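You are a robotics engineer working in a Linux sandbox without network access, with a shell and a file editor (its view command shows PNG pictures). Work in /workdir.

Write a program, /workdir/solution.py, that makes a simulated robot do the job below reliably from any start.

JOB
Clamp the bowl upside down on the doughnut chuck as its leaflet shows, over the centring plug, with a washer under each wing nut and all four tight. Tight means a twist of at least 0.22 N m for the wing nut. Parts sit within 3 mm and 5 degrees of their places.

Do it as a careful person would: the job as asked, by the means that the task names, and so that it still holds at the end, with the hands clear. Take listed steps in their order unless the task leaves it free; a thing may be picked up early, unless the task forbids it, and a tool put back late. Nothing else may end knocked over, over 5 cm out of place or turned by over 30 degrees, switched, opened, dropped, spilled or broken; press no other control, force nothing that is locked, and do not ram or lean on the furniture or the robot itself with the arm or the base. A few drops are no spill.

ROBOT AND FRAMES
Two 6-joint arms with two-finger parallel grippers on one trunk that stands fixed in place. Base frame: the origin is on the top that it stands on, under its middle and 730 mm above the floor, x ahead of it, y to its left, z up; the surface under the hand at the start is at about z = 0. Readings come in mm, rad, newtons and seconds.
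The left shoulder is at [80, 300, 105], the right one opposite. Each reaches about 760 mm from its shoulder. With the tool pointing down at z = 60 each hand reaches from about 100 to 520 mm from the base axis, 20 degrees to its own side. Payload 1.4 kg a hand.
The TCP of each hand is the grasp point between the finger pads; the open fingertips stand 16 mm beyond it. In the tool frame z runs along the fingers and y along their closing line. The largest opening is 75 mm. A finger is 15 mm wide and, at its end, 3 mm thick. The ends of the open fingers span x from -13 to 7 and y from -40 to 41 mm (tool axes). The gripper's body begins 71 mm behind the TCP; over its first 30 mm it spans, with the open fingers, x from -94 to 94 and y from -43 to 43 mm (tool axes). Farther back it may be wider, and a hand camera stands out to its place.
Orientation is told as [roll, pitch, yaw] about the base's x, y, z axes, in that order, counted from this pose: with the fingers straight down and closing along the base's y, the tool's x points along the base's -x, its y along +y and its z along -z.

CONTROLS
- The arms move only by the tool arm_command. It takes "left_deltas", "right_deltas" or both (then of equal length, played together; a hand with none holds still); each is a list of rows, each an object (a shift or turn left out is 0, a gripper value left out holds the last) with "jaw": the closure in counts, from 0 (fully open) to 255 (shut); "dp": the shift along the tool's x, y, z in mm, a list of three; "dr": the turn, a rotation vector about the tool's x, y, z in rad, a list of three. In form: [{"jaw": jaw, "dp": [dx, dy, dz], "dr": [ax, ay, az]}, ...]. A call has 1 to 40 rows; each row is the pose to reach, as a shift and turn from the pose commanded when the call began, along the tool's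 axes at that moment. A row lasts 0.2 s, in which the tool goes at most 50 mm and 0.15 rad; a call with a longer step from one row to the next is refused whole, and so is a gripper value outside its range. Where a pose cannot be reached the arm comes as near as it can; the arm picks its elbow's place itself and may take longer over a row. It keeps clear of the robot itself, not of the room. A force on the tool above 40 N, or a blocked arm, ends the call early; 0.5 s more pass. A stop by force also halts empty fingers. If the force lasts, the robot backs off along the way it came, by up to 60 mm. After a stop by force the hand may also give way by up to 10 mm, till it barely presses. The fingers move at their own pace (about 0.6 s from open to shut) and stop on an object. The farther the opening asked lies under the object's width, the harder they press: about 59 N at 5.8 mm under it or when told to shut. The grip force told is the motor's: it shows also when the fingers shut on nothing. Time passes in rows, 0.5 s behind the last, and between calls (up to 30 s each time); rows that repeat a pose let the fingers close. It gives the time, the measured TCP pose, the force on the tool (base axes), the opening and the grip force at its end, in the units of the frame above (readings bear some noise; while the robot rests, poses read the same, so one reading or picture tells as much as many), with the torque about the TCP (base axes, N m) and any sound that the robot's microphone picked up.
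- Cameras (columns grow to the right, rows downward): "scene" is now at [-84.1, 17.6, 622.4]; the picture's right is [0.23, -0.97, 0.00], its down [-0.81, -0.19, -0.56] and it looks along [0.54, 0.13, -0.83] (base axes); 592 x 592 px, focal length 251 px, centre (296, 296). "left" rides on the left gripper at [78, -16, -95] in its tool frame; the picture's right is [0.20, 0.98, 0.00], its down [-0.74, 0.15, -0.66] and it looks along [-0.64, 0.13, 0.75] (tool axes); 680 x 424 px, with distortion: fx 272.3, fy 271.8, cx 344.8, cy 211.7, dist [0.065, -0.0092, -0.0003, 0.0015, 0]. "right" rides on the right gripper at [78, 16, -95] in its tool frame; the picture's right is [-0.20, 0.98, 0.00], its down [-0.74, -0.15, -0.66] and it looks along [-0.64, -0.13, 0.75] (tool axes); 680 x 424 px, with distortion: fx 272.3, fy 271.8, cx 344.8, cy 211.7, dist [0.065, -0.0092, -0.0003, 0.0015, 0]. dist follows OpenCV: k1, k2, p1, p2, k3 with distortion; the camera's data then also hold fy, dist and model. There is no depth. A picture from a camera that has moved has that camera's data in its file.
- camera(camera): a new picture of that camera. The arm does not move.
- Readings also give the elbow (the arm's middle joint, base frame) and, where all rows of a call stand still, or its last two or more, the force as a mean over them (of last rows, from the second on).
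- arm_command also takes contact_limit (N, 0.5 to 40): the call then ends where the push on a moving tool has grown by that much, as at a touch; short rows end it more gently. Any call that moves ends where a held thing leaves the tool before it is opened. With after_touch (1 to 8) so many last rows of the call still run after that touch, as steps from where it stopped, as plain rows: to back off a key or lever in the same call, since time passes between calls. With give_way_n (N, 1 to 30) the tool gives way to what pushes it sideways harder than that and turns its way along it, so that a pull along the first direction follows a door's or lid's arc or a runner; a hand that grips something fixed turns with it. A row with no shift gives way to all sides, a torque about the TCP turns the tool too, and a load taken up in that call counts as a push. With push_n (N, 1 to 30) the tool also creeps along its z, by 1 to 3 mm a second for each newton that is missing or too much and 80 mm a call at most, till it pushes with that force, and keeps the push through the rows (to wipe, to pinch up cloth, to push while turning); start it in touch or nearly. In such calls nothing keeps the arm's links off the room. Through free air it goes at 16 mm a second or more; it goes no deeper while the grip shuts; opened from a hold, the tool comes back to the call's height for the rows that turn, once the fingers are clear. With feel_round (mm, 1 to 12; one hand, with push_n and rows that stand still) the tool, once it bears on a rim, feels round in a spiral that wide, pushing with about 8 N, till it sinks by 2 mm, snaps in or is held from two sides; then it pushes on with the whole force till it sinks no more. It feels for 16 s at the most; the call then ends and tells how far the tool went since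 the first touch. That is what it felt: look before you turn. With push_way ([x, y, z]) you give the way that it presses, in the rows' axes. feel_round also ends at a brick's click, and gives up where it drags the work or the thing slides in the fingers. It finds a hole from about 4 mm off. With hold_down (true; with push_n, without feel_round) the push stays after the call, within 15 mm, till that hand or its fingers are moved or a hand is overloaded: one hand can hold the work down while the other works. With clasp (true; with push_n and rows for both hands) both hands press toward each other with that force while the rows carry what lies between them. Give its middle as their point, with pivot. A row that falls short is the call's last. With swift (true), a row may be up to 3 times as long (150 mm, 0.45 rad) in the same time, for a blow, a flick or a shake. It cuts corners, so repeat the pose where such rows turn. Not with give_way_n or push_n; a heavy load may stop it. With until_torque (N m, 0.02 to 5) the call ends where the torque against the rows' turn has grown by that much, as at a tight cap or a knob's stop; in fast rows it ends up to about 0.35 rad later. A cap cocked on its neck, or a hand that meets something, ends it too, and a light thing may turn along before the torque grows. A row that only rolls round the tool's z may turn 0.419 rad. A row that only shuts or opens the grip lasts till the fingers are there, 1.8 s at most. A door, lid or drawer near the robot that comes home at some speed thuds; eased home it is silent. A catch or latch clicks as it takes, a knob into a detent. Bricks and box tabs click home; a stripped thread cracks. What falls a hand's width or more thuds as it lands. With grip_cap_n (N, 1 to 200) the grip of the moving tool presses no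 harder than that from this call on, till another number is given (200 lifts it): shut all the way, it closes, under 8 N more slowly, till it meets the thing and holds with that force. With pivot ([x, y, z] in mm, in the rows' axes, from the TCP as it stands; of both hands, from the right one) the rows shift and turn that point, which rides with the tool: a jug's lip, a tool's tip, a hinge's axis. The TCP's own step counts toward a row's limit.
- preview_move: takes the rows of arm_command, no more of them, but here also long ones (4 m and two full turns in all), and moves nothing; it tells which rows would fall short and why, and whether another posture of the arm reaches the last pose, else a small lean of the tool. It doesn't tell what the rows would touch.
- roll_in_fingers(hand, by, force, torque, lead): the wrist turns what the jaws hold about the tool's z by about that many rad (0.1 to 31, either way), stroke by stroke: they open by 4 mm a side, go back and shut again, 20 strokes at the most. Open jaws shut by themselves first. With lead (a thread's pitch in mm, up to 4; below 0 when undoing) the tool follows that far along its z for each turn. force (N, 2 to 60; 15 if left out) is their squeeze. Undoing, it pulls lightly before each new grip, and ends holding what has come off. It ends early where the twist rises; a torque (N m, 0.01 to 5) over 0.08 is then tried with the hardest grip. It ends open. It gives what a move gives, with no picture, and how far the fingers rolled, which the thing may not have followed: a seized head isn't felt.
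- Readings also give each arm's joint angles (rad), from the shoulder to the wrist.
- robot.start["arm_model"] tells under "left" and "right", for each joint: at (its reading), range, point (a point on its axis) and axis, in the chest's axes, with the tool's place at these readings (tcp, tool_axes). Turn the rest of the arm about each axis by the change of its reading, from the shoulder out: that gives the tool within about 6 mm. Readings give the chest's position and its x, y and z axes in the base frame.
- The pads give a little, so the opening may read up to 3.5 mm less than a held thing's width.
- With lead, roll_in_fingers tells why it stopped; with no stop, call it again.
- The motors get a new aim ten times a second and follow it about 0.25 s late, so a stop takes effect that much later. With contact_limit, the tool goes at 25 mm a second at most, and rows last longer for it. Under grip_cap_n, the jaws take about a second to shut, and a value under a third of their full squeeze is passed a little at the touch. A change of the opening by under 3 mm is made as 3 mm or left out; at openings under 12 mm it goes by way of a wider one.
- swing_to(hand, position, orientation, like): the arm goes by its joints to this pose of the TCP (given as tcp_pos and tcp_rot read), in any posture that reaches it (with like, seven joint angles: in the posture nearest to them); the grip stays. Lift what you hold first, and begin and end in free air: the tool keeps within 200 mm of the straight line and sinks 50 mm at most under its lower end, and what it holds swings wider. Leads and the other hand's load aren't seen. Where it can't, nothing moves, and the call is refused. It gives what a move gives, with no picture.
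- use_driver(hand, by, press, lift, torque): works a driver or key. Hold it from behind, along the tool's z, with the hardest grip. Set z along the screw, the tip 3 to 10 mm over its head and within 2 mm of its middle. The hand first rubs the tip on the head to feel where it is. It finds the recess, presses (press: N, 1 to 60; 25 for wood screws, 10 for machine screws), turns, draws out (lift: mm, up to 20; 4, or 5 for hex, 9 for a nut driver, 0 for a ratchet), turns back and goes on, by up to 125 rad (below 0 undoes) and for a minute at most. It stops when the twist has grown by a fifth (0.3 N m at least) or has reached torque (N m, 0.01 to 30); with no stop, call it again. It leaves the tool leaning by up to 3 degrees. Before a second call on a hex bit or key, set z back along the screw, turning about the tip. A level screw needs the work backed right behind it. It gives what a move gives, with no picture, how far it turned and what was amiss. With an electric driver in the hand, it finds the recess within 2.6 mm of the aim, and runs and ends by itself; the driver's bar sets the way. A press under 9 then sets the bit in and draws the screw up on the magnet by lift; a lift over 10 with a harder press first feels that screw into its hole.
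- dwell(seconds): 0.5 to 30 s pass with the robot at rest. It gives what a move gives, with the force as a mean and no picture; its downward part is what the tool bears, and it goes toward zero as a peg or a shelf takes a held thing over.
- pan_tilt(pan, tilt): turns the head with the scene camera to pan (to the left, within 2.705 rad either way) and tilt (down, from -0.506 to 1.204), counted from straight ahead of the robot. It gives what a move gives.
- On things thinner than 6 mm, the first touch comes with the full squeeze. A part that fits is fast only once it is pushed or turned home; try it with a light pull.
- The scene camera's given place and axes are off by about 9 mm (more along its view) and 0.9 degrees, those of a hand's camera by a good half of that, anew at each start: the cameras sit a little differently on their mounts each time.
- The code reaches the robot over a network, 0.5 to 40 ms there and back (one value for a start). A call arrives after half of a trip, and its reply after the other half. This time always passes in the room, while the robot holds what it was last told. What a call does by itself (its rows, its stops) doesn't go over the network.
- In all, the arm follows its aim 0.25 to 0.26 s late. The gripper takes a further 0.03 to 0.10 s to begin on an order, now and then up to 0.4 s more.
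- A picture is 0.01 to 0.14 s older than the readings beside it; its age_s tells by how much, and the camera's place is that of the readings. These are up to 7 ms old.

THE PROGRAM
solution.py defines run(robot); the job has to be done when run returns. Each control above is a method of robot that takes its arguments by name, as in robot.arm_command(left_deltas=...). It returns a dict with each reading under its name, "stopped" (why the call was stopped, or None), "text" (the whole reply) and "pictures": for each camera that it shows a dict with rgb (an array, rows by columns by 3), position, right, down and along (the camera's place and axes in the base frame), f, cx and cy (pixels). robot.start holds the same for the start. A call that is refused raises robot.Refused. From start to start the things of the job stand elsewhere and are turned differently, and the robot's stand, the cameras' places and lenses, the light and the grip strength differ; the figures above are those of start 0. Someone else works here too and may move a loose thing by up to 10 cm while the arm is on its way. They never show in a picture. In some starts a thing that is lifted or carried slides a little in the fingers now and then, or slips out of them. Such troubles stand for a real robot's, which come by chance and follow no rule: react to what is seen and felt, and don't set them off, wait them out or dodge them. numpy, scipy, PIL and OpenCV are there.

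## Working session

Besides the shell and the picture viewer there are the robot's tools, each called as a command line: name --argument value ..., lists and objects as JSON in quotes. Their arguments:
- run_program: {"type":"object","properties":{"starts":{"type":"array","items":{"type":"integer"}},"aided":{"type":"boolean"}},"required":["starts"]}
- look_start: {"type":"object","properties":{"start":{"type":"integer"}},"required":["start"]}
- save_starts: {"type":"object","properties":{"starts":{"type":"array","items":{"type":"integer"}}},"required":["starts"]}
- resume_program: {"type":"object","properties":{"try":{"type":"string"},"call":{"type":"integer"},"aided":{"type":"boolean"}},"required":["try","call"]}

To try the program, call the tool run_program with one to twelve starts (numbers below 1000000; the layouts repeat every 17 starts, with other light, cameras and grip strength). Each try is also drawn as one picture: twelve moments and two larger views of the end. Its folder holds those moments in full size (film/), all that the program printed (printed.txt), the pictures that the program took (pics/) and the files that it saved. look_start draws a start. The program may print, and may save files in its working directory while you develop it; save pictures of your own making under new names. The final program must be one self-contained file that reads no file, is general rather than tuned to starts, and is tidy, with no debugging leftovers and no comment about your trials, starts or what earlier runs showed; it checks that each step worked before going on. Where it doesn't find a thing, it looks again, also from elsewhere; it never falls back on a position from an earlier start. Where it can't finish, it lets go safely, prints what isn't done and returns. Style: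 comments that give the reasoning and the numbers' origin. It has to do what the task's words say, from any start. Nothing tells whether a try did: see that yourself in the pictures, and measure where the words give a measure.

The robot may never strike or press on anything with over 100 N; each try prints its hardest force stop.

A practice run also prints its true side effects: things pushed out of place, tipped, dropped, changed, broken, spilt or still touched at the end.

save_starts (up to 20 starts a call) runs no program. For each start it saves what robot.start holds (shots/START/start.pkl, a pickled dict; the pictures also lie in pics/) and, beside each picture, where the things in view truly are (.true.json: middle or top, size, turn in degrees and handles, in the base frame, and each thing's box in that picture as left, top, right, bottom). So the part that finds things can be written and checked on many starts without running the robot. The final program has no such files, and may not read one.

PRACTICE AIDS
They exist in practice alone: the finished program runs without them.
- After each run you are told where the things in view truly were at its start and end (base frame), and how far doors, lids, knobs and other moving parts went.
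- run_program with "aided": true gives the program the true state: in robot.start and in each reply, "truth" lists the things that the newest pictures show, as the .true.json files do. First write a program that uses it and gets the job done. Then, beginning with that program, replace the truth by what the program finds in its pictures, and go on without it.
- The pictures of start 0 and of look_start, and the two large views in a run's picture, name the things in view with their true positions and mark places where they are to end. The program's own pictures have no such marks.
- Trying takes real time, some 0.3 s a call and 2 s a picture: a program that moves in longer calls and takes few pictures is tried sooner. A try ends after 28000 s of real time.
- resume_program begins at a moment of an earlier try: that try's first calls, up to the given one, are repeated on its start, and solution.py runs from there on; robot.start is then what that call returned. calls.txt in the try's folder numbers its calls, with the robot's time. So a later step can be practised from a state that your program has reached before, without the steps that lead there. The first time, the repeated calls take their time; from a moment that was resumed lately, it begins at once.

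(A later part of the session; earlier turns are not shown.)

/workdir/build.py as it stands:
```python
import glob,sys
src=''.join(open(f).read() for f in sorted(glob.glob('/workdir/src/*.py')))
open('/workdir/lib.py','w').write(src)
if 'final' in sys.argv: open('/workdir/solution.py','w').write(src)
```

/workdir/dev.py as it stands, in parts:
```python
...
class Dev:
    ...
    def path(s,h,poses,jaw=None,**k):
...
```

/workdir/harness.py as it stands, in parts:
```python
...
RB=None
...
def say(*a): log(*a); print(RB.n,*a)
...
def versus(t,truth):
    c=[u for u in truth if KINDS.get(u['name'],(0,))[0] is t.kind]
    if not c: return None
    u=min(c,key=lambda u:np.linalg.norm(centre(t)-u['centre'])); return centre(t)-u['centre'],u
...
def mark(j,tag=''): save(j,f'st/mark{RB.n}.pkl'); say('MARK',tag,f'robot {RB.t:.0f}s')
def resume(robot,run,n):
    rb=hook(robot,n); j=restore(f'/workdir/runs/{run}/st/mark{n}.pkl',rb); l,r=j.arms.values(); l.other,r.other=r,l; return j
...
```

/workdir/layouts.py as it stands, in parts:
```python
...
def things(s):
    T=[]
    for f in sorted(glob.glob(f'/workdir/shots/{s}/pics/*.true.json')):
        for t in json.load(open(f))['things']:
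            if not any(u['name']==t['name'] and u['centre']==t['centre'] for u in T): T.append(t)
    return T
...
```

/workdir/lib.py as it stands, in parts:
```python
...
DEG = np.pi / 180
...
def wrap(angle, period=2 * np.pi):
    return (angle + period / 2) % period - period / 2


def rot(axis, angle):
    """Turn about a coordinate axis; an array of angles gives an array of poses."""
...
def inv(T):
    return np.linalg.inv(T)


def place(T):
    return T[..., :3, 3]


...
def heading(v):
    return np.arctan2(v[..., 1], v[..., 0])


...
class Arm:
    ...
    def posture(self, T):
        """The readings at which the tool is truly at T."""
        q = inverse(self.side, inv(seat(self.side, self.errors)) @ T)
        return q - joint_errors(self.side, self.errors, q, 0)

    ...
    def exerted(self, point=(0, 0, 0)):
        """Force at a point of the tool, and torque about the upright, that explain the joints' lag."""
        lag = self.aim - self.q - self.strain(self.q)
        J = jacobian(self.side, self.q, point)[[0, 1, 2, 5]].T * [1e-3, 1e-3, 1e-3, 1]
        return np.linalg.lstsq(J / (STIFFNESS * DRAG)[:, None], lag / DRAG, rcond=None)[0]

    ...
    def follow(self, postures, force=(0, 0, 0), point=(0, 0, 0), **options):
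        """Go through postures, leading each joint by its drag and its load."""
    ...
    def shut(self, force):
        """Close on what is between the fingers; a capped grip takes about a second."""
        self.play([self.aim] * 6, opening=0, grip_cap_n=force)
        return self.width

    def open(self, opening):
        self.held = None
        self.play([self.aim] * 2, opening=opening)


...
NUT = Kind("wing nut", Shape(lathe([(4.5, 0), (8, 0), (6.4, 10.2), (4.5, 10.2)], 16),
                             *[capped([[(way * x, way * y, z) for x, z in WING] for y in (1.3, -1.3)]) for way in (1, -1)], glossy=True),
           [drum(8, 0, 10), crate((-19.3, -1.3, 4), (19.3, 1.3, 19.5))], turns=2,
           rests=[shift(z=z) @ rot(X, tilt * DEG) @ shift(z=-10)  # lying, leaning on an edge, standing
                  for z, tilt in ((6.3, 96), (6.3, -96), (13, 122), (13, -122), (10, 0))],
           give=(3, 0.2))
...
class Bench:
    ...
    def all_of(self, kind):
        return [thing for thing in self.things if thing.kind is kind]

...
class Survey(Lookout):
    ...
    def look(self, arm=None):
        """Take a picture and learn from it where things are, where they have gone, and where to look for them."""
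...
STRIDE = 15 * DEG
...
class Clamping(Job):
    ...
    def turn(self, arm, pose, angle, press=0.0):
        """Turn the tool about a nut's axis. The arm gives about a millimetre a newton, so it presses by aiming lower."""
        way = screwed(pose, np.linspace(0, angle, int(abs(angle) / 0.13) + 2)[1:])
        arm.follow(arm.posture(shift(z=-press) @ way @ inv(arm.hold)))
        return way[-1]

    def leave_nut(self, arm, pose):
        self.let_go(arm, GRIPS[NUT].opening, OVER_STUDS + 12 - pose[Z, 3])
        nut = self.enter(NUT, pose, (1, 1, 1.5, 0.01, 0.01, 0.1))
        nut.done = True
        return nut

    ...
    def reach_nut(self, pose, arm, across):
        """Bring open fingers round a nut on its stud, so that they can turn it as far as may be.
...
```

```bash
cd /workdir && cat src/j_survey.py src/k_plan.py
```

```text
# ---------------------------------------------------------------- knowing where everything is

# In the order in which they hide each other least.
STOCK = {LEAFLET: 1, RING: 1, CHUCK: 1, BOARD: 1, BOWL: 1, PLUG: 1, REST: 1, WASHER: 4, NUT: 4}
SPOTS = np.array([(x, y, 0) for x in range(-50, 900, 50) for y in range(-750, 751, 50)], float)


class Survey(Lookout):
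    """Keeps the list of things true: sights them in every picture, and searches for those that are missing."""

    def __init__(self, robot):
        super().__init__(robot)
        self.leads = []                   # (merit, kind, pose) of what may be a missing thing
        self.seen = np.zeros(len(SPOTS))  # how well each spot of the bench has been searched
        self.lost_at = {}                 # where a kind was last known to be

    def enter(self, kind, pose, spread):
        self.things.append(Thing(kind, pose, spread))
        self.calibration.enter(self.things[-1])
        return self.things[-1]

    def renew(self, thing):
        """Enter a thing anew, as one that may have been nudged since it was seen."""
        self.things.remove(thing)
        return self.enter(thing.kind, thing.pose, (2.5, 2.5, 0.6, 0.03, 0.03, 0.1 if thing.kind.turns else 1e-3))

    def lose(self, thing):
        if thing in self.things:
            self.things.remove(thing)
            self.note_loss(thing.kind, thing.middle)

    def note_loss(self, kind, point):
        self.lost_at[kind] = point * [1, 1, 0]
        self.seen[:] = 0

    def missing(self, kind):
        return STOCK[kind] - len(self.all_of(kind)) - sum(arm.held is kind for arm in self.arms.values())

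    def record(self, shot, thing, fit):
        shot.fits[thing] = fit
        self.calibration.add(shot.eye, thing.kind, thing, fit)
        thing.misses = 0
        if shot.eye.name != "scene":
            thing.sights.append(unit(thing.middle - place(self.camera(shot))))

    def adopt(self, shot, kind, fit):
        """Enter a thing that was spotted, as resting on a level surface."""
        pose = self.camera(shot) @ fit.pose
        if kind.give is FLAT:
            pose = level(pose)
            pose[Z, 3] = self.floor_under(place(pose))
        thing = self.enter(kind, pose, kind.spread(40, 1.0))
        self.record(shot, thing, fit)
        self.calibration.adjust()
        return thing

    def sight(self, shot, thing):
        """Fit a known thing near where it should show. Bare bench gives a support near 0.1, clutter 0.3."""
        kind, blockers = thing.kind, self.blockers(shot, thing)
        guess, spread = self.calibration.expect(shot.eye, kind, thing.pose, thing)
        distance = np.linalg.norm(apply(guess, [kind.shape.middle]))
        shown = shot.view.trace(kind.shape, guess, blockers, 60)[-1]
        if distance > (300 if kind.small else 1000 if shot.eye.name == "scene" else 650) or shown < (0.35 if kind.small else 0.2):
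            return
        doubt = np.sqrt(np.trace(spread[:3, :3]))
        fit = shot.view.locate(kind, [guess], spread, blockers, self.rng, tries=4 if doubt > 2 else 2)
        if fit and fit.merit > (0.28 if kind is NUT and doubt < 4 else 0.42):
            self.record(shot, thing, fit)
            if doubt > 4:
                self.calibration.adjust()
        elif shown > 0.75 and distance < 450:
            thing.misses += 1

    def look(self, arm=None):
        """Take a picture and learn from it where things are, where they have gone, and where to look for them."""
        shot = self.shoot(arm)
        for thing in sorted(self.things, key=lambda thing: (thing.kind.small, -len(thing.sights))):
            self.sight(shot, thing)
            if thing.misses >= 3 and not (thing.done or thing.kind.small or thing.kind in (CHUCK, LEAFLET)):
                self.lose(thing)
        if shot.fits:
            self.calibration.adjust(1)
        return shot

    def note_leads(self, shot, kinds):
        for kind in kinds:
            if self.missing(kind) > 0:
                self.leads += [(fit.merit, kind, self.camera(shot) @ fit.pose) for fit in self.spot(shot, kind, count=5)]

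    def look_at(self, target, distances, unlike=()):
        """Look at a point with a hand's camera: from high above, where bare metal shows bright, but unlike earlier sights."""
        for farther in (1, 1.4, 2):
            options = []
            for arm in self.arms.values():
                if arm.held is None:
                    q, sight = self.viewpoints(arm, target, np.multiply(distances, farther), 45)
                    alike = np.max(sight @ np.reshape([*unlike, UP], (-1, 3)).T, axis=1, initial=-1)
                    cost = (np.arccos(-sight[:, Z]) + 1.5 * np.maximum(0.5 - np.arccos(alike.clip(-1, 1)), 0)
                            + 0.04 * np.linalg.norm(q - arm.q, axis=1))
                    options += [(cost[k], arm, q[k]) for k in np.argsort(cost)[:1]]
            if options:
                _, arm, q = min(options, key=lambda option: option[0])
                self.travel(arm, q, opening=OPEN, margin=35)
                return self.look(arm)
        return None

    def look_closely(self, kind, pose, unlike=()):
        return self.look_at(apply(pose, [kind.shape.middle])[0], (175, 215) if kind.small else (230, 300), unlike)

    def check(self, thing, sights=1):
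        """Look at a thing until it has been seen so often; lose it if three pictures do not show it."""
        tried = list(thing.sights)
        for _ in range(sights + 2):
            if len(thing.sights) >= sights or thing not in self.things:
                break
            shot = self.look_closely(thing.kind, thing.pose, tried)
            if shot:
                tried.append(unit(thing.middle - place(self.camera(shot))))
        if not thing.sights:
            self.lose(thing)
        return thing in self.things

    def search_further(self, kind):
        """Look at the part of the bench that is likeliest to hold the kind and has been searched least."""
        known = np.array([thing.middle for thing in self.things])
        near = self.lost_at.get(kind, np.median(known, axis=0))
        reach = np.min([np.linalg.norm(SPOTS - place(T), axis=1) for T in SHOULDER.values()], axis=0)
        likely = np.exp(-np.linalg.norm(SPOTS - near, axis=1) / 250) * (reach < 780) * (distance_to(self.obstacles(top=False), SPOTS) > 0)
        apart = np.linalg.norm(SPOTS[:, None] - SPOTS, axis=2)
        best = np.argmax(np.exp(-(apart / 110) ** 2) @ (likely * np.exp(-self.seen)))
        shot = self.look_at(SPOTS[best], (260, 330))
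        self.seen += np.exp(-(apart[best] / 80) ** 2)
        return shot

    def note_searched(self, shot):
        points = apply(inv(self.camera(shot)), SPOTS)
        shown = shot.view.in_sight(points, self.blockers(shot), border=20)
        self.seen += 3 * shown * (self.camera(shot)[Z, 3] / np.linalg.norm(points, axis=1)) ** 8

    def spot_anywhere(self, shot, kind):
        """What has been lost may have fallen on something else."""
        fits = self.spot(shot, kind)
        for thing in self.things:
            if kind in self.lost_at and thing.kind in FLOORS and thing in shot.fits:
                floor = thing.pose[Z, 3] + FLOORS[thing.kind]
                fits += [fit for fit in self.spot(shot, kind, floor)
                         if abs(self.floor_under(place(self.camera(shot) @ fit.pose)) - floor) < 1]
        return sorted(fits, key=lambda fit: -fit.merit)

    def find(self, kind):
        """Search for one more thing of a kind: follow the best lead, or else look where no picture has looked."""
        for _ in range(24):
            self.leads = [(merit, k, pose) for merit, k, pose in self.leads if merit > (0.33 if k is NUT else 0.45)
                          and all(np.linalg.norm(place(pose) - thing.middle) > 1.3 * k.shape.radius for thing in self.all_of(k))]
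            mine = [lead for lead in self.leads if lead[1] is kind]
            if mine:
                pose = max(mine, key=lambda lead: lead[0])[2]
                shot = self.look_closely(kind, pose)
            else:
                shot = self.search_further(kind)
            if shot:
                self.note_searched(shot)
                self.note_leads(shot, [other for other in (BOARD, BOWL, PLUG, REST) if other is not kind])
                for fit in self.spot_anywhere(shot, kind):
                    at = self.camera(shot) @ fit.pose
                    if fit.merit > (0.45 if kind is NUT else 0.58) and np.linalg.norm(place(fit.pose)) < (270 if kind.small else 450):
                        if self.missing(kind) > 0 and all(np.linalg.norm(place(at) - thing.middle) > kind.shape.radius
                                                          for thing in self.all_of(kind)):
                            self.adopt(shot, kind, fit)
                    else:
                        self.leads.append((fit.merit, kind, at))
            if mine:
                self.leads = [lead for lead in self.leads if lead[1] is not kind or np.linalg.norm(place(lead[2] - pose)) > 25]
            if self.missing(kind) <= 0:
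                return
        raise Setback(f"no {kind.name} to be found")

    def take_stock(self):
        """See to it that all things of the job are known."""
        for kind in (RING, CHUCK, BOARD, BOWL, PLUG, WASHER, NUT):
            if kind is WASHER and self.missing(kind) == 4 and kind not in self.lost_at:
                self.look_at_pegs()
            if self.missing(kind) > 0:
                self.find(kind)

    def look_at_pegs(self):
        board = self.all_of(BOARD)[0]
        self.check(board, 2)
        for washer in [self.enter(WASHER, board.pose @ shift(x, y, PEG_SHOULDER), (1.5, 1.5, 0.5, 0.02, 0.02, 1e-3))
                       for x, y, _ in PEGS]:
            self.check(washer)

    def overview(self):
        """Find the large things with the head's camera, before and after the arms have made way."""
        shots = [self.develop(self.robot.start["pictures"]["scene"], None)]
        for arm in self.arms.values():
            arm.follow([np.r_[arm.q[0], PARKED[1:]], PARKED])
        for pans in ((0.45, -0.45), (0, 0.9, -0.9)):
            for pan in pans:
                self.robot.pan_tilt(pan=pan, tilt=0.95)
                shots.append(self.shoot())
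            for kind, enough in ((LEAFLET, 0.42), (RING, 0.6), (CHUCK, 0.55), (BOARD, 0.6), (BOWL, 0.6), (PLUG, 0.65), (REST, 0.55)):
                if self.missing(kind):
                    fits = [(fit, shot) for shot in shots for fit in self.spot(shot, kind, count=4)]
                    fits.sort(key=lambda pair: -pair[0].merit)
                    self.leads += [(fit.merit, kind, self.camera(shot) @ fit.pose) for fit, shot in fits]
                    if fits and fits[0][0].merit > enough:
                        thing = self.adopt(fits[0][1], kind, fits[0][0])
                        for shot in shots:
                            if thing not in shot.fits:
                                self.sight(shot, thing)
            if not (self.missing(LEAFLET) or self.missing(CHUCK)):
                return
        raise Setback("the chuck and its leaflet are not to be seen")

    def calibrate(self, arm):
        """Look at the large things nearest to the arm from postures as unlike each other as can be."""
        postures = [arm.q]
        for count, rank in enumerate((0, 0, 1, 1, 2, 0, 1)):
            large = sorted((thing for thing in self.things if thing.kind in (CHUCK, RING, BOARD, BOWL, PLUG)),
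                           key=lambda thing: np.linalg.norm(thing.middle - place(SHOULDER[arm.side])))
            for farther in (1, 1.4, 2):
                q, _ = self.viewpoints(arm, large[rank % len(large)].middle, np.multiply((230, 320), farther), 50)
                if len(q) > 5:
                    novelty = np.linalg.norm(q[:, None] - postures, axis=2).min(axis=1)
                    postures.append(q[np.argmax(novelty) if count else np.argmin(novelty)])
                    self.travel(arm, postures[-1], opening=30 if count == 1 else OPEN, margin=50)
                    shot = self.look(arm)
                    if count > 2:
                        self.note_leads(shot, (RING, BOARD, BOWL, PLUG, REST, NUT))
                    break


# ---------------------------------------------------------------- choosing hands and grasps

# A place to put a thing or to take it from: its poses there, how high the hand comes straight down,
# and the cost of each pose.
Stop = collections.namedtuple("Stop", "poses rise extra")
Leg = collections.namedtuple("Leg", "arm thing take grasp width put")  # put: None for the thing's own place
STRIDE = 15 * DEG
ROUND = rot(Z, -STRIDE * np.arange(24))  # clockwise from above, as a nut goes on
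RISE = 40.0
RELAY = 2.5  # the cost of putting a thing down on the way; a lean of 30 degrees costs 0.5 at each end


def alike(kind):
    """The turns of a thing that change nothing."""
    return ROUND[::24 // kind.turns] if kind.turns else ROUND


def lowered(kind, poses, height=0.0):
    """Poses shifted so that the thing's lowest point is at that height."""
    return shift(z=height - apply(poses, kind.shape.corners)[..., Z].min(axis=-1)) @ poses


class Planner(Survey):
    """Finds the cheapest way to bring a thing to its place, if need be by putting it down and taking it anew."""

    def costs(self, arm, tools, rise, opening, but=None):
        """The cost of coming straight down to each tool pose; infinite where it cannot be done."""
        cost = np.full(tools.shape[:-2], np.inf)
        lean = np.pi - tilt_of(tools)
        near = (lean < 80 * DEG) & (np.linalg.norm(place(tools) - place(SHOULDER[arm.side]), axis=-1) < 790)
        q = arm.posture(np.stack([tools[near], shift(z=rise) @ tools[near]]))
        room = room_left(q).min(axis=0)
        near[near] = fine = room > 0.035
        if fine.any():
            F = arm.links(q[0, fine])
            centres, radii = arm_balls(arm.side, F, opening)
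            # The fingertips may touch what they stand over; the bulkier a part, the farther it has to stay off.
            clear = distance_to(self.obstacles(arm, but), centres + 3.5 * UP) - 1.35 * radii
            bulk = np.minimum(clear[:, radii > 4].min(axis=1), own_clearance(F, centres, radii))
            cost[near] = np.where(np.minimum(clear.min(axis=1), bulk) > 0,
                                  0.03 / room[fine] + 3 / (np.abs(bulk) + 2) + 0.5 * (lean[near] / 0.52) ** 2, np.inf)
        return cost

    def table(self, kind, stop, grasps, but=None):
        """Costs by arm, pose and grasp."""
        tools = stop.poses[:, None] @ grasps
        return np.array([self.costs(arm, tools, stop.rise, GRIPS[kind].opening, but) + np.reshape(stop.extra, (-1, 1))
                         for arm in self.arms.values()])

    def free_spots(self, kind, count):
        """Roomy spots on the bench. The top is convex, so it lies under all that is between the things and the robot's feet."""
        known = [place(thing.guess)[:2] for thing in self.calibration.spans if isinstance(thing, Thing) and thing.sights]
        bounds = ConvexHull(known + [place(T)[:2] for T in SHOULDER.values()]).equations
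        spots = np.array(list(itertools.product(range(130, 640, 20), range(-500, 501, 20), [0.0])))
        room = np.minimum.reduce([distance_to(self.obstacles(top=False), spots + 5 * UP),
                                  20 - (spots[:, :2] @ bounds[:, :2].T + bounds[:, 2]).max(axis=1) + kind.shape.radius,
                                  *[np.linalg.norm(spots - place(T) * [1, 1, 0], axis=1) - 130 for T in SHOULDER.values()]])
        merit, chosen = np.minimum(room - kind.shape.radius, 70) - 0.08 * np.abs(spots[:, Y]), []
        merit[room < kind.shape.radius + 10] = -np.inf
        while len(chosen) < count and merit.max() > -np.inf:
            chosen.append(spots[np.argmax(merit)])
            merit[np.linalg.norm(spots - chosen[-1], axis=1) < (70 if kind.small else 45)] = -np.inf
        return chosen

    def hubs(self, kind, count):
        """Ways to rest a thing on the bench, as pairs of stops: to put it there, and to take it again."""
        pairs = []
        for spot in self.free_spots(kind, count):
            for turn in kind.headings(2 * STRIDE):
                upright = shift(*spot) @ turn @ alike(kind)
                if kind is not NUT:
                    pairs.append([Stop(upright, RISE, 0)] * 2)
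                    continue
                # No hand can turn a nut by the 96 degrees from lying to standing without meeting the
                # bench, but a nut that is let go up to 24 degrees askew falls back on its foot.
                tilts = np.repeat([-24, -16, -8, 0, 8, 16, 24], 2) * DEG
                askew = lowered(NUT, np.tile(upright, (7, 1, 1)) @ rot(X, tilts))
                pairs.append([Stop(askew, RISE, 8 * tilts ** 2), Stop(upright, RISE, 0)])
                pairs += [[Stop(shift(*spot) @ turn @ rest @ alike(NUT), RISE, 0)] * 2 for rest in NUT.rests[:2]]
        return pairs

    def plan(self, things, goal_costs):
        """The first leg of the cheapest way for one of these things. goal_costs are by arm and grasp."""
        kind = things[0].kind
        grasps, arms = GRIPS[kind].grasps, list(self.arms.values())
        takes = np.array([self.table(kind, Stop(thing.pose @ alike(kind), RISE, 0), grasps, thing) for thing in things])
        for count in (0, 8, 40):
            hubs = self.hubs(kind, count)
            onward = goal_costs[None]
            if hubs:
                puts = [self.table(kind, put, grasps) for put, _ in hubs]
                down = np.array([table.min(axis=1) for table in puts])
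                up = np.array([(table if put is take else self.table(kind, take, grasps)).min(axis=1)
                               for table, (put, take) in zip(puts, hubs)])
                for _ in range(3):
                    value = RELAY + (up + onward.min(axis=0)).min(axis=(1, 2))
                    onward = np.vstack([goal_costs[None], down + value[:, None, None]])
            total = takes + onward.min(axis=0)[:, None] + 2 * (GRIPS[kind].widths == BOSS)
            which, a, turn, g = np.unravel_index(np.argmin(total), total.shape)
            if total.min() < (np.inf if count else 2 * RELAY):
                hub = np.argmin(onward[:, a, g]) - 1
                put = None if hub < 0 else hubs[hub][0].poses[np.argmin(puts[hub][a, :, g])]
                return Leg(arms[a], things[which], alike(kind)[turn], grasps[g], GRIPS[kind].widths[g], put)
        raise Setback(f"no way to bring the {kind.name} to its place")
```

```bash
cd /workdir && cat src/l_hands.py src/m_job.py src/n_nuts.py src/o_run.py dev_full.py
```

```text
# ---------------------------------------------------------------- taking and putting

class Hands(Planner):
    """Takes things up and puts them down, by what the hand's own camera shows just before."""

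    def local(self, shot, thing):
        """A thing's pose as the arm will meet it: the arm's remaining error is the same for this picture."""
        return self.camera(shot) @ shot.fits[thing].pose if thing in shot.fits else thing.pose

    def approach(self, arm, tool, rise, opening=None):
        self.travel(arm, arm.posture(shift(z=rise) @ tool), opening)

    def rise(self, arm, height):
        """Straight up, and where the wrist runs out of travel, leaning."""
        q = arm.posture(between(arm.pose, shift(z=height) @ arm.pose, 4))
        q = q[np.isfinite(q).all(axis=1)]
        if len(q):
            arm.follow(q)

    def holding(self, arm):
        return arm.held is not None and abs(arm.width - arm.held_width) < 0.25 * arm.held_width

    def check_hold(self, arm):
        if not self.holding(arm):
            raise Setback(f"the {arm.held.name} has slipped from the fingers")

    def pick(self, leg):
        arm, thing, kind = leg.arm, self.renew(leg.thing), leg.thing.kind
        grip = GRIPS[kind]
        for last in (False, True):
            self.approach(arm, thing.pose @ leg.take @ leg.grasp, RISE, grip.opening)
            shot = self.look(arm)
            if last or (thing in shot.fits and self.calibration.doubt(thing) < 1.5):
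                break
            # It is gone, or dim from this side, or seen too flat. A look from above tells.
            if not self.check(thing, len(thing.sights) + 1):
                raise Setback(f"the {kind.name} is not where it was")
        pose = self.local(shot, thing) @ leg.take
        tool = pose @ leg.grasp
        tips = (0, 0, TIP)
        arm.glide(shift(z=12) @ tool)
        arm.settle(shift(z=12) @ tool, tips, within=1.0, tries=5)
        # Fingers that have to come that near the bench are set on it: the joints are soft enough for that.
        lowest = apply(tool, [(x, 0, TIP) for x in (-FINGER_EDGE, FINGER_EDGE)])[:, Z].min() - self.floor_under(thing.middle)
        arm.glide(shift(z=-lowest - 2) @ tool if lowest < 2 else tool, stride=4)
        if lowest >= 2:
            arm.settle(tool, tips, within=1.5, height=0.9, angle=0.03, tries=3)
        arm.shut(grip.squeeze)
        self.things.remove(thing)
        # The pads centre the thing and square it; where it lies along them stays as it was.
        arm.held, arm.hold, arm.held_width = kind, inv(leg.grasp), arm.width
        arm.hold[[X, Z], 3] = (inv(arm.pose) @ pose)[[X, Z], 3]
        if abs(arm.width - leg.width) > 3.5:
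            arm.open(grip.opening)
            self.rise(arm, RISE)
            self.make_sure(kind, pose)
            raise Setback(f"the fingers closed to {arm.held_width:.0f} mm on the {kind.name}")
        self.rise(arm, RISE)
        self.check_hold(arm)

    def make_sure(self, kind, pose):
        """Enter a thing that should be near a pose, and make sure of it."""
        thing = self.enter(kind, pose, kind.spread(3, 0.15) * [1, 1, 3, 3, 3, 1])
        return thing if self.check(thing) else None

    def look_in_hand(self, arm):
        """Take a picture, and find in it how the held thing lies in the fingers; it may have slid."""
        shot = self.look(arm)
        tool, hand = inv(shot.eye.on_tool(arm.errors)), shot.robot[0]
        # It can swivel about the line between the pads, and slide along them.
        lever = np.eye(6)
        lever[:3, 3:] = np.cross(np.eye(3), place(arm.hold) - (0, 0, 10)).T
        root = turned(tool) @ lever * [1.2, 0.4, 1.2, 0.025, 0.05, 0.025]
        fits = [shot.view.locate(arm.held, [tool @ arm.hold], wide ** 2 * root @ root.T, [hand], self.rng, tries)
                for wide, tries in ((1, 2), (3, 6))]
        if None not in fits:
            fit = fits[1] if fits[1].support > fits[0].support + 0.06 else fits[0]
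            if fit.support > 0.3:
                arm.hold = inv(tool) @ fit.pose
        return shot

    def let_go(self, arm, opening, rise=RISE):
        arm.open(opening)
        self.rise(arm, rise)

    def set_down(self, arm, pose):
        """Rest the held thing on the bench."""
        kind = arm.held
        self.approach(arm, pose @ inv(arm.hold), RISE)
        self.check_hold(arm)
        self.look_in_hand(arm)
        tool = pose @ inv(arm.hold)
        arm.glide(shift(z=6) @ tool)
        arm.glide(shift(z=-2) @ tool, stride=3)
        pose = arm.pose @ arm.hold
        self.let_go(arm, GRIPS[kind].opening)
        # It settles in the nearest of its ways to rest.
        rests = kind.rests[:2] + kind.rests[-1:] if kind is NUT else [np.eye(4)]
        rest = max(rests, key=lambda rest: rest[Z, :3] @ pose[Z, :3])
        pose = shift(*place(pose)[:2]) @ rot(Z, heading(pose[:3, X])) @ shift(*place(rest) * [-1, -1, 0]) @ rest
        thing = self.enter(kind, pose, (3, 3, 0.5, 0.03, 0.03, 0.15) if kind is NUT else kind.spread(3, 0.1))
        self.look(arm)
        self.check(thing, 2 if kind is NUT else 1)

    def set_aside(self, arm):
        """Put down a thing that lies badly in the fingers, wherever that can be done."""
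        stops = [put for put, _ in self.hubs(arm.held, 12)]
        costs = [self.table(arm.held, stop, inv(arm.hold)[None])[self.number(arm), :, 0] for stop in stops]
        if not costs or np.isinf(np.concatenate(costs)).all():
            raise Setback(f"no room to put the {arm.held.name} down")
        self.set_down(arm, np.vstack([stop.poses for stop in stops])[np.argmin(np.concatenate(costs))])

    def fetch(self, kind, goal_costs):
        """Get a thing of this kind into the hand that can bring it to its place, and return that arm."""
        for _ in range(5):
            self.take_stock()
            leg = self.plan([thing for thing in self.all_of(kind) if not thing.done], goal_costs)
            self.pick(leg)
            if leg.put is None:
                return leg.arm
            self.set_down(leg.arm, leg.put)
        raise Setback(f"the {kind.name} does not come to rest as it should")


# ---------------------------------------------------------------- the job

# Heights of a part's underside over the bench: where it would first touch if it were off its place,
# and where it is let go. The ring is let go early, because the inner finger would meet the bowl.
TOUCH = {PLUG: 58.5, BOWL: 57.0, RING: STUD_TOP, WASHER: STUD_TOP, NUT: STUD_TOP}
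RELEASE = {PLUG: CHUCK_TOP - 1, BOWL: CHUCK_TOP - 1, RING: RING_SEAT + 6, WASHER: RING_SEAT + RING_THICKNESS + 4, NUT: STUD_TOP}
HOME = {PLUG: CHUCK_TOP, BOWL: CHUCK_TOP, RING: RING_SEAT, WASHER: RING_SEAT + RING_THICKNESS}
OVER_STUDS = STUD_TOP + 16
# A hole finds its stud from about a millimetre off, so further tries are spread that far apart.
PECKS = [(0, 0)] * 2 + [(r * np.cos(a), r * np.sin(a)) for r, a in zip(np.repeat([1.5, 2.8], [5, 7]), np.arange(12) * 2.4)]


class Job(Hands):
    @property
    def chuck(self):
        return self.all_of(CHUCK)[0]

    def goal(self, kind, at):
        """The stop over the chuck's middle or over one of its studs."""
        poses = self.chuck.pose @ shift(at[X], at[Y], RELEASE[kind]) @ (ROUND if kind is NUT else alike(kind))
        return Stop(poses, OVER_STUDS - RELEASE[kind], 0)

    def goal_costs(self, kind, at, grasps):
        """By arm, pose and grasp. The more the tool leans, the flatter its camera sees the place."""
        goal = self.goal(kind, at)
        costs = self.table(kind, goal, grasps) + (0.8 if kind.small else 0.2) * ((np.pi - tilt_of(grasps)) / 0.52) ** 3
        if kind is NUT:
            strides = free_strides(costs)
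            costs = np.where(strides >= 3, costs + 0.4 * (12 - strides), np.inf)
        return costs

    def bring_over(self, kind, at):
        """Fetch a part and hold it over its place. Returns the arm and the part's turn about the upright there."""
        arm = self.fetch(kind, self.goal_costs(kind, at, GRIPS[kind].grasps).min(axis=1))
        costs = self.goal_costs(kind, at, inv(arm.hold)[None])[self.number(arm), :, 0]
        if np.isinf(costs).all():
            raise Setback(f"the {kind.name} lies badly in the fingers")
        goal = self.goal(kind, at)
        pose = goal.poses[np.argmin(costs)]
        self.approach(arm, pose @ inv(arm.hold), goal.rise)
        return arm, level(inv(self.chuck.pose) @ pose) @ shift(z=-RELEASE[kind])

    def aim(self, arm, on_chuck, peck):
        """Look, and bring the held part to just over its place. Returns that place at the bench's height."""
        self.check_hold(arm)
        shot = self.look_in_hand(arm)
        anchor = next((thing for thing in self.all_of(RING) if thing.done), self.chuck)
        near = apply(self.chuck.pose @ on_chuck, [TOUCH[arm.held] * UP])
        off = (apply(self.local(shot, anchor) @ inv(anchor.pose), near) - near)[0]
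        target = shift(*off + [*peck, 0]) @ self.chuck.pose @ on_chuck
        above = shift(z=TOUCH[arm.held] + 4) @ target @ inv(arm.hold)
        if np.isinf(self.costs(arm, above[None], 0, arm.width))[0]:
            raise Setback(f"the {arm.held.name} has slid too far in the fingers")
        arm.glide(above)
        arm.settle(above, place(arm.hold), within=0.5 if arm.held.small else 0.7)
        return target

    def lower(self, arm, target, height):
        """Lower the held part to a height, and tell by how much it stays above it."""
        arm.glide(shift(z=height) @ target @ inv(arm.hold), stride=3)
        return place(inv(target) @ arm.pose @ arm.hold)[Z] - height

    def sits(self, kind, at):
        """Is a part of this kind in that place, well within the job's 3 mm and 5 degrees? Then it is done."""
        for thing in self.all_of(kind):
            off = place(inv(self.chuck.pose) @ thing.pose) - at - HOME[kind] * UP
            if np.linalg.norm(off[:2]) < 2.5 and abs(off[Z]) < (5 if kind is WASHER else 2.5) and tilt_of(thing.pose) < 5 * DEG:
                thing.done = True
                return True
        return False

    def seat(self, kind, at=(0, 0, 0)):
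        self.take_stock()
        if self.sits(kind, at):
            return
        arm, on_chuck = self.bring_over(kind, at)
        for peck in PECKS:
            target = self.aim(arm, on_chuck, peck)
            # A part that is held up pushes the soft arm back by about a millimetre a newton.
            if self.lower(arm, target, TOUCH[kind] - 6) < 3.5 and self.lower(arm, target, RELEASE[kind]) < 4.5:
                break
            arm.glide(shift(z=TOUCH[kind] + 14) @ target @ inv(arm.hold))
        else:
            raise Setback(f"the {kind.name} does not go on")
        self.let_go(arm, arm.width + (7 if kind is RING else 12), OVER_STUDS - RELEASE[kind] + 5)
        thing = self.enter(kind, shift(z=HOME[kind]) @ self.chuck.pose @ on_chuck, (2, 2, 3, 0.03, 0.03, 0.01 if kind.turns else 1e-3))
        self.look(arm)
        self.check(thing, 2)
        if not self.sits(kind, at):
            raise Setback(f"the {kind.name} is not in its place")


def free_strides(costs):
    """For each turn of a nut (the second axis), how many strides it can go on from there, half a turn at most."""
    return np.cumprod([np.roll(np.isfinite(costs), -k, axis=1) for k in range(13)], axis=0).sum(axis=0) - 1


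# ---------------------------------------------------------------- the nuts

NUT_SEAT = RING_SEAT + RING_THICKNESS + WASHER_THICKNESS


def screwed(pose, angle):
    """A nut's pose after so many rad clockwise."""
    return pose @ rot(Z, -angle) @ shift(z=-PITCH * angle / (2 * np.pi))


class Clamping(Job):
    """Starts the nuts and turns them stroke by stroke, as far each time as the wrist can follow."""

    def turn(self, arm, pose, angle, press=0.0):
        """Turn the tool about a nut's axis. The arm gives about a millimetre a newton, so it presses by aiming lower."""
        way = screwed(pose, np.linspace(0, angle, int(abs(angle) / 0.13) + 2)[1:])
        arm.follow(arm.posture(shift(z=-press) @ way @ inv(arm.hold)))
        return way[-1]

    def leave_nut(self, arm, pose):
        self.let_go(arm, GRIPS[NUT].opening, OVER_STUDS + 12 - pose[Z, 3])
        nut = self.enter(NUT, pose, (1, 1, 1.5, 0.01, 0.01, 0.1))
        nut.done = True
        return nut

    def start_nut(self, at):
        """Set a nut on a stud and turn it under a light push, until a pull shows that the thread has taken it."""
        arm, on_chuck = self.bring_over(NUT, at)
        stop = Stop(shift(z=STUD_TOP) @ self.chuck.pose @ on_chuck @ ROUND, 6, 0)
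        angle = STRIDE * free_strides(self.table(NUT, stop, inv(arm.hold)[None]))[self.number(arm), 0, 0]
        for peck in PECKS:
            target = self.aim(arm, on_chuck, peck)
            self.lower(arm, target, STUD_TOP - 6)
            pose = self.turn(arm, shift(z=STUD_TOP - 2) @ target, angle, press=4)
            height = place(arm.pose @ arm.hold)[Z]
            arm.glide(shift(z=7) @ pose @ inv(arm.hold), stride=3)
            if place(arm.pose @ arm.hold)[Z] < height + 3.5:
                arm.glide(pose @ inv(arm.hold), stride=3)
                return self.leave_nut(arm, pose)
            arm.glide(shift(z=14) @ pose @ inv(arm.hold))
            self.turn(arm, shift(z=14) @ pose, -angle)
        raise Setback("the wing nut does not take the thread")

    def reach_nut(self, pose, arm, across):
        """Bring open fingers round a nut on its stud, so that they can turn it as far as may be.

        They take it by the tips of its wings or, a quarter turn from there, by its boss. arm is the one
        whose fingers are round it already, if any. Returns the arm, the nut's pose, the width and the angle.
        """
        rise = OVER_STUDS + 12 - pose[Z, 3]
        costs = self.table(NUT, Stop(pose @ ROUND, rise, 0), FROM_ABOVE)
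        strides = free_strides(costs)[:, ::6]
        merits = np.where(strides > 0, np.minimum(strides, 12) - costs[:, ::6] - across * np.array([[0], [1], [0], [1]]), -np.inf)
        if arm:
            # Swinging back is quicker than coming anew from above.
            now = inv(pose) @ arm.pose
            here, lean = np.unravel_index(np.argmin(np.linalg.norm((ROUND[::6, None] @ FROM_ABOVE - now)[..., :3, :3], axis=(2, 3))), merits.shape[1:])
            free = np.cumprod(np.isfinite(costs[self.number(arm), (6 * here - np.arange(19)) % 24, lean]))[::6]
            back = np.argmax(np.where(free, merits[self.number(arm), (here - np.arange(4)) % 4, lean], -np.inf))
            quarter = (here - back) % 4
            if free[back] and merits[self.number(arm), quarter, lean] > merits.max() - 3:
                arm.hold = inv(ROUND[6 * here] @ FROM_ABOVE[lean])
                self.turn(arm, pose, -back * np.pi / 2)
                return arm, pose, ROUND[6 * quarter] @ FROM_ABOVE[lean], strides[self.number(arm), quarter, lean]
            self.rise(arm, rise)
        if np.isinf(merits.max()):
            raise Setback("no hand can turn the wing nut on")
        number, quarter, lean = np.unravel_index(np.argmax(merits), merits.shape)
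        arm, grasp = list(self.arms.values())[number], ROUND[6 * quarter] @ FROM_ABOVE[lean]
        nut = self.enter(NUT, pose, (0.7, 0.7, 1, 0.01, 0.01, 0.1))
        self.approach(arm, pose @ grasp, rise, GRIPS[NUT].opening)
        shot = self.look(arm)
        self.things.remove(nut)
        pose = level(self.local(shot, nut))
        arm.glide(pose @ grasp, stride=6)
        arm.settle(pose @ grasp, (0, 0, TIP), within=1.5, height=1.5, angle=0.03, tries=3)
        return arm, pose, grasp, strides[number, quarter, lean]


# ---------------------------------------------------------------- seeing it through

class Worker(Clamping):
    def free_hands(self):
        """After a setback: put down what is still held, and lift the open fingers clear."""
        for arm in self.arms.values():
            if self.holding(arm):
                self.set_aside(arm)
            elif np.abs(arm.q - PARKED).max() > 0.1:
                if arm.held is not None:
                    self.note_loss(arm.held, place(arm.pose @ arm.hold))
                self.let_go(arm, min(arm.width + 12, OPEN), 25)

    def persist(self, step, *arguments):
        """Do a step, and begin it anew after each setback."""
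        for count in range(8):
            try:
                if count:
                    self.free_hands()
                return step(*arguments)
            except (Setback, self.robot.Refused) as setback:
                reason = setback
        raise Setback(reason)
import sys; sys.path.insert(0,'/workdir')
from harness import *
def run(robot):
    j=Worker(hook(robot))
    try:
        j.overview()
        for a in j.arms.values(): j.persist(j.calibrate,a)
        j.persist(j.take_stock); mark(j,'stock')
        for k in (PLUG,BOWL,RING): j.persist(j.seat,k); mark(j,k.name)
        for at in STUDS: j.persist(j.seat,WASHER,at)
        mark(j,'washers')
    except Exception: say(traceback.format_exc()[-400:])
```

View /workdir/start0/pics/000_scene.png

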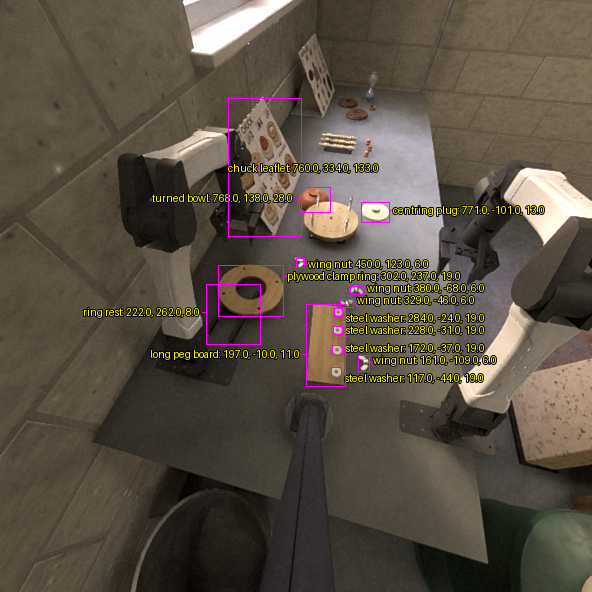

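```bash
cd /workdir && ls runs | tail -8; ls runs/030_start18 | head -20; tail -30 runs/030_start18/log.txt | cut -c1-220; cat runs/030_start18/printed.txt | tail -12; ls; ls view
```

```text
026_start18
026_start20
027_start18
027_start20
028_start20
028_start23
029_start18
030_start18
calls.txt
film
film.png
log.txt
pics
plays.pkl
printed.txt
solution.py
st
529 right 12 z 97.77 w 37.7 720:0.17 last [-0.13  0.08 37.7 ]
532 shut 37.7 23.7 [ 361.59 -342.04  116.53] lean 2
533 right 12 z 97.14 w 37.7 900:0.13 last [-0.06  0.04 37.7 ]
536 shut 37.7 23.5 [ 362.29 -341.47  116.15] lean 2
537 right 12 z 96.52 w 37.7 1080:0.09 last [ 0.06  0.04 37.7 ]
540 shut 37.7 23.3 [ 361.98 -342.44  116.14] lean 2
541 right 12 z 95.89 w 37.7 1260:0.17 last [-0.1   0.04 37.4 ]
545 look right ring 0.70 bowl 0.51 washe 0.58 washe 0.59 washe 0.54 wing  0.36 wing  0.39 wing  0.41 | miss
545 left at 95.89372290080087 1260 0.17 96.09945716703295 ([362.0, -342.0, 107.0], 160.0) -27.7367281990676 [1]
547 look right peg b 0.51 ring 0.63 washe 0.71 washe 0.60 wing  0.39 wing  0.37 | miss
551 settle 1.94 in 3
552 shut 37.7 22.5 [ 361.65 -229.66  119.18] lean 3
553 right 12 z 100.43 w 37.7 180:0.15 last [-0.32  0.08 37.7 ]
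556 shut 37.7 23.7 [ 362.04 -228.82  118.77] lean 2
557 right 12 z 99.80 w 37.7 360:0.15 last [-0.11  0.11 37.7 ]
560 shut 37.7 23.5 [ 361.78 -229.15  119.59] lean 2
561 right 12 z 99.18 w 37.7 540:0.15 last [-0.04  0.12 37.7 ]
564 shut 37.7 24.0 [ 361.77 -229.06  118.87] lean 2
565 right 12 z 98.55 w 37.7 720:0.11 last [ 0.06  0.05 37.7 ]
568 shut 37.7 23.5 [ 361.38 -229.8   118.98] lean 2
569 right 12 z 97.93 w 37.7 900:0.13 last [ 0.11  0.09 37.7 ]
572 shut 37.7 23.5 [ 361.81 -229.32  116.68] lean 2
573 right 12 z 97.30 w 37.7 1080:0.14 last [-0.38  0.11 37.7 ]
576 shut 37.7 23.4 [ 361.64 -230.    116.81] lean 2
577 right 12 z 96.68 w 37.7 1260:0.04 last [ 0.47  0.1  37.7 ]
580 shut 37.7 23.4 [ 362.02 -229.04  116.07] lean 2
581 right 12 z 96.05 w 37.7 1440:0.08 last [-0.18  0.1  37.7 ]
585 look right ring 0.58 chuck 0.50 bowl 0.43 washe 0.56 washe 0.54 wing  0.32 wing  0.52 | miss
585 left at 96.05117242174774 1440 0.08 95.4426001966217 ([362.0, -228.0, 106.0], 172.0) 164.97938536801482 [1]
585 MARK down robot 1310s
447 MARK nuts robot 868s
484 left at 96.20695871308645 1410 0.12 96.24366113358235 ([248.0, -228.0, 106.0], -158.0) -164.14808825378154 [1]
509 left at 97.74246213547845 870 0.21 97.58872508836899 ([248.0, -342.0, 108.0], -9.0) -13.028118898238354 [1]
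545 left at 95.89372290080087 1260 0.17 96.09945716703295 ([362.0, -342.0, 107.0], 160.0) -27.7367281990676 [1]
585 left at 96.05117242174774 1440 0.08 95.4426001966217 ([362.0, -228.0, 106.0], 172.0) 164.97938536801482 [1]
585 MARK down robot 1310s
__pycache__
build.py
cal.py
cal3.pkl
calall.py
data
dev.py
dev_full.py
dm.py
ed.py
exp.py
ext.py
fitk.py
geo.py
harness.py
kin.py
layouts.py
lib.py
lib_v0.py
lib_v1.py
mont.py
pics
runs
sfit.py
sfm.py
shapefit.py
shots
sm.py
solution.py
src
src_v0
start0
sv.py
t1.py
t10.py
t11.py
t12.py
t13.py
t14.py
t15.py
t16.py
t17.py
t18.py
t19.py
t2.py
t20.py
t21.py
t22.out
t22.py
t23.py
t3.py
t4.py
t5.py
t6.py
t7.py
t8.py
t9.py
truthlib.py
view
vis.py
a.png
c.png
dm.png
f.png
f00.png
f01.png
f02.png
f03.png
f04.png
f05.png
f06.png
f07.png
f08.png
f09.png
f10.png
f11.png
f12.png
f13.png
f14.png
f15.png
f16.png
f17.png
f18.png
f19.png
f20.png
f21.png
f22.png
f23.png
f24.png
f25.png
f26.png
f27.png
f28.png
layouts.png
m.png
mask.png
scenes0.png
scenes12.png
scenes6.png
sf_bowl.png
sf_chuck.png
sf_fingers.png
sf_pegboard.png
sf_plug.png
sf_ring.png
sf_washer.png
sf_wingnut.png
sm.png
```

```bash
cd /workdir && python3 build.py && cat > solution.py <<'EOF'
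import sys; sys.path.insert(0,'/workdir')
from harness import *
import harness
def drive(j,nut,torque,chunk,squeeze):
    j.things.remove(nut); pose=nut.pose; arm=None; tot=0
    while True:
        arm,pose,grasp,n=j.reach_nut(pose,arm,2); w=arm.shut(squeeze)
        arm.hold=inv(grasp); arm.hold[[X,Z],3]=(inv(arm.pose)@pose)[[X,Z],3]; out=[]; left=n*STRIDE
        while left>1e-3:
            a=min(left,chunk if (not out or out[-1][1]<.2) else min(chunk,5*DEG)); pose=j.turn(arm,pose,a); left-=a; tot+=a; e=arm.exerted(place(arm.hold)); lagang=wrap(heading((arm.pose@arm.hold)[:3,0])-heading(pose[:3,0]))
            out.append((tot/DEG,-e[3],lagang/DEG,harness.RB.last[arm.side+'_moment'][2],arm.width))
            if -e[3]>torque or pose[2,3]<92: break
        say(arm.side,n,f'z {pose[2,3]:.2f} w {w}',*[f'{a:.0f}:{t:.2f}/{m:.2f}/{w}' for a,t,l,m,w in out[-(9 if out[-1][1]>.2 else 2):]])
        done=out[-1][1]>torque or pose[2,3]<92
        if done:
            pose=pose@rot(Z,lagang); arm.follow(arm.posture(pose@inv(arm.hold))); n=j.leave_nut(arm,pose); j.look(arm)
            v=versus(n,harness.RB.truth); say('left at',pose[2,3],f'{tot/DEG:.0f} {out[-1][1]:.2f}',n.pose[2,3],v and v[1],heading(pose[:3,0])/DEG,[(t['tilt'],t['centre']) for t in harness.RB.truth if 'ring' in t['name']]); return n
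        arm.open(52)
def run(robot):
    j=resume(robot,'030_start18',585); 
    try:
        nuts=[t for t in j.all_of(NUT) if t.done]
        nuts=[drive(j,nuts[k],t,30*DEG,s) for k,t,s in ((3,.4,25),(1,.4,40),(0,.5,25),(2,.6,55))]
        mark(j,'tight')
    except Exception: say(traceback.format_exc()[-400:])
EOF
```

```text
(no output)
```

resume_program --try "030_start18" --call 585 --aided true

```text
start 18: the program ran to its end; ended at 1594 s after 160 calls; force stops 0; side effects: bowl nut is still touched; picture: runs/031_start18/film.png
truly, at the start (base frame, mm): centring plug middle [123.0, -471.0, 13.0], turned 173.0 degrees; turned bowl middle [340.0, -511.0, 28.0], turned -156.0 degrees; plywood clamp ring middle [500.0, 144.0, 21.0], turned -91.0 degrees; steel washer middle [272.0, 286.0, 19.0], turned -115.0 degrees; steel washer middle [248.0, 236.0, 19.0], turned -115.0 degrees; steel washer middle [224.0, 185.0, 19.0], turned -115.0 degrees; steel washer middle [200.0, 134.0, 19.0], turned -115.0 degrees; wing nut middle [121.0, 121.0, 6.0], turned -104.0 degrees; wing nut middle [262.0, -11.0, 6.0], turned -82.0 degrees; wing nut middle [498.0, -33.0, 6.0], turned -71.0 degrees; wing nut middle [382.0, -132.0, 6.0], turned 132.0 degrees; ring rest middle [493.0, 198.0, 8.0], turned -96.0 degrees; long peg board middle [257.0, 200.0, 11.0], turned -115.0 degrees; chuck leaflet middle [584.0, -410.0, 133.0], turned -90.0 degrees
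truly, at the end (base frame, mm): turned bowl middle [305.0, -286.0, 76.0], turned -111.0 degrees; plywood clamp ring middle [305.0, -284.0, 86.0], turned -90.0 degrees; steel washer middle [361.0, -341.0, 94.0], turned 180.0 degrees; steel washer middle [248.0, -341.0, 95.0], turned 150.0 degrees; steel washer middle [248.0, -228.0, 92.0], turned 61.0 degrees; wing nut middle [248.0, -228.0, 104.0], turned 157.0 degrees; wing nut middle [248.0, -342.0, 106.0], turned 38.0 degrees; wing nut middle [362.0, -342.0, 107.0], turned 160.0 degrees; chuck leaflet middle [584.0, -410.0, 133.0], turned -90.0 degrees; long peg board middle [258.0, 199.0, 11.0], turned -115.0 degrees
595 right 12 z 94.21 w 37.7 150:0.07/0.11/37.7 180:0.10/0.12/37.7
604 right 12 z 93.58 w 37.7 330:0.12/0.12/37.7 360:0.11/0.00/37.7
613 right 12 z 92.96 w 37.7 510:0.13/0.09/37.7 540:0.11/0.11/37.7
622 right 12 z 92.33 w 37.7 690:0.19/0.11/37.7 720:0.13/-0.02/37.7
629 right 12 z 91.92 w 37.7 810:0.12/0.11/37.7 840:0.12/0.10/37.7
633 left at 91.91722936582278 840 0.12 92.70315428702673 {'name': 'wing nut', 'centre': [362.0, -228.0, 103.0], 'size': [39.0, 15.0, 20.0], 'yaw': 57.0, 'tilt': 0, 'foot_top_z': [93.0, 113.0]} 51.62988553837567 [(1, [305.0, -285.0, 86.0])]
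644 right 12 z 96.96 w 37.7 150:0.16/0.09/37.7 180:0.17/0.07/37.7
653 right 12 z 96.34 w 37.7 330:0.12/0.11/37.7 360:0.16/0.07/37.7
662 right 12 z 95.71 w 37.7 390:0.13/0.13/37.7 420:0.14/0.08/37.7 450:0.12/0.07/37.7 480:0.13/0.07/37.7 510:0.13/0.09/37.7 540:0.21/0.11/37.7
678 right 12 z 95.23 w 37.7 640:0.21/0.12/37.4 645:0.26/0.18/37.7 650:0.29/0.21/37.4 655:0.28/0.20/37.4 660:0.31/0.18/37.4 665:0.36/0.22/37.4 670:0.38/0.25/37.4 675:0.38/0.32/37.4 680:0.43/0.28/37.4
682 left at 95.22819157666761 680 0.43 95.92803699649431 {'name': 'wing nut', 'centre': [248.0, -342.0, 106.0], 'size': [39.0, 15.0, 20.0], 'yaw': 38.0, 'tilt': 0, 'foot_top_z': [96.0, 116.0]} 32.55872670417728 [(1, [305.0, -285.0, 86.0])]
695 right 12 z 95.28 w 37.7 150:0.15/0.13/37.7 180:0.13/0.11/37.7
704 right 12 z 94.65 w 37.7 330:0.13/0.13/37.7 360:0.13/0.06/37.7
713 right 12 z 94.03 w 37.7 510:0.17/0.15/37.7 540:0.12/0.06/37.7
732 right 12 z 93.40 w 37.7 680:0.24/0.14/37.7 685:0.26/0.13/37.7 690:0.26/0.13/37.7 695:0.23/0.11/37.7 700:0.26/0.18/37.7 705:0.26/0.11/37.7 710:0.32/0.15/37.7 715:0.28/0.15/37.7 720:0.26/0.19/37.7
745 SETBACK the right arm stopped short (stopped in row 3 (right hand): the held thing left the tool; 
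745 lay(aims, **options)
    ~~~~~~~~~^^^^^^^^^^^^^^^^^
  File "/workdir/harness.py", line 42, in g
    r=f(s,*a,**k)
  File "/workdir/lib.py", line 549, in play
    raise Setback(f"the {self.side} arm stopped short ({reply['stopped'] or 'out of reach'})")
lib.Setback: the right arm stopped short (stopped in row 3 (right hand): the held thing left the tool; the commanded pose is now the measured one)
```

```bash
cd /workdir && tail -12 runs/031_start18/log.txt | cut -c1-300; tail -14 runs/031_start18/calls.txt | cut -c1-260
```

```text
732 right 12 z 93.40 w 37.7 680:0.24/0.14/37.7 685:0.26/0.13/37.7 690:0.26/0.13/37.7 695:0.23/0.11/37.7 700:0.26/0.18/37.7 705:0.26/0.11/37.7 710:0.32/0.15/37.7 715:0.28/0.15/37.7 720:0.26/0.19/37.7
735 shut 37.7 23.4 [ 249.13 -229.04  112.51] lean 3
745   > ['stopped in row 3 (right hand): the held thing left the tool; the commanded pose is now the measured one'] [0.007, -0.597, 0.0, 1.292, 1.306, 1.576, 0.003] [0.375, -0.122, 0.0, 1.99, 1.237, 1.571, -0.147]
745 SETBACK the right arm stopped short (stopped in row 3 (right hand): the held thing left the tool; 
745 lay(aims, **options)
    ~~~~~~~~~^^^^^^^^^^^^^^^^^
  File "/workdir/harness.py", line 42, in g
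    r=f(s,*a,**k)
  File "/workdir/lib.py", line 549, in play
    raise Setback(f"the {self.side} arm stopped short ({reply['stopped'] or 'out of reach'})")
lib.Setback: the right arm stopped short (stopped in row 3 (right hand): the held thing left the tool; the commanded pose is now the measured one)

732 1575.7 s arm_command
733 1576.8 s arm_command
734 1582.5 s arm_command
735 1584.9 s arm_command
736 1586.4 s arm_command
737 1587.2 s arm_command
738 1587.9 s arm_command
739 1588.7 s arm_command
740 1589.5 s arm_command
741 1590.3 s arm_command
742 1591.0 s arm_command
743 1591.8 s arm_command
744 1592.6 s arm_command
745 1593.6 s arm_command
```

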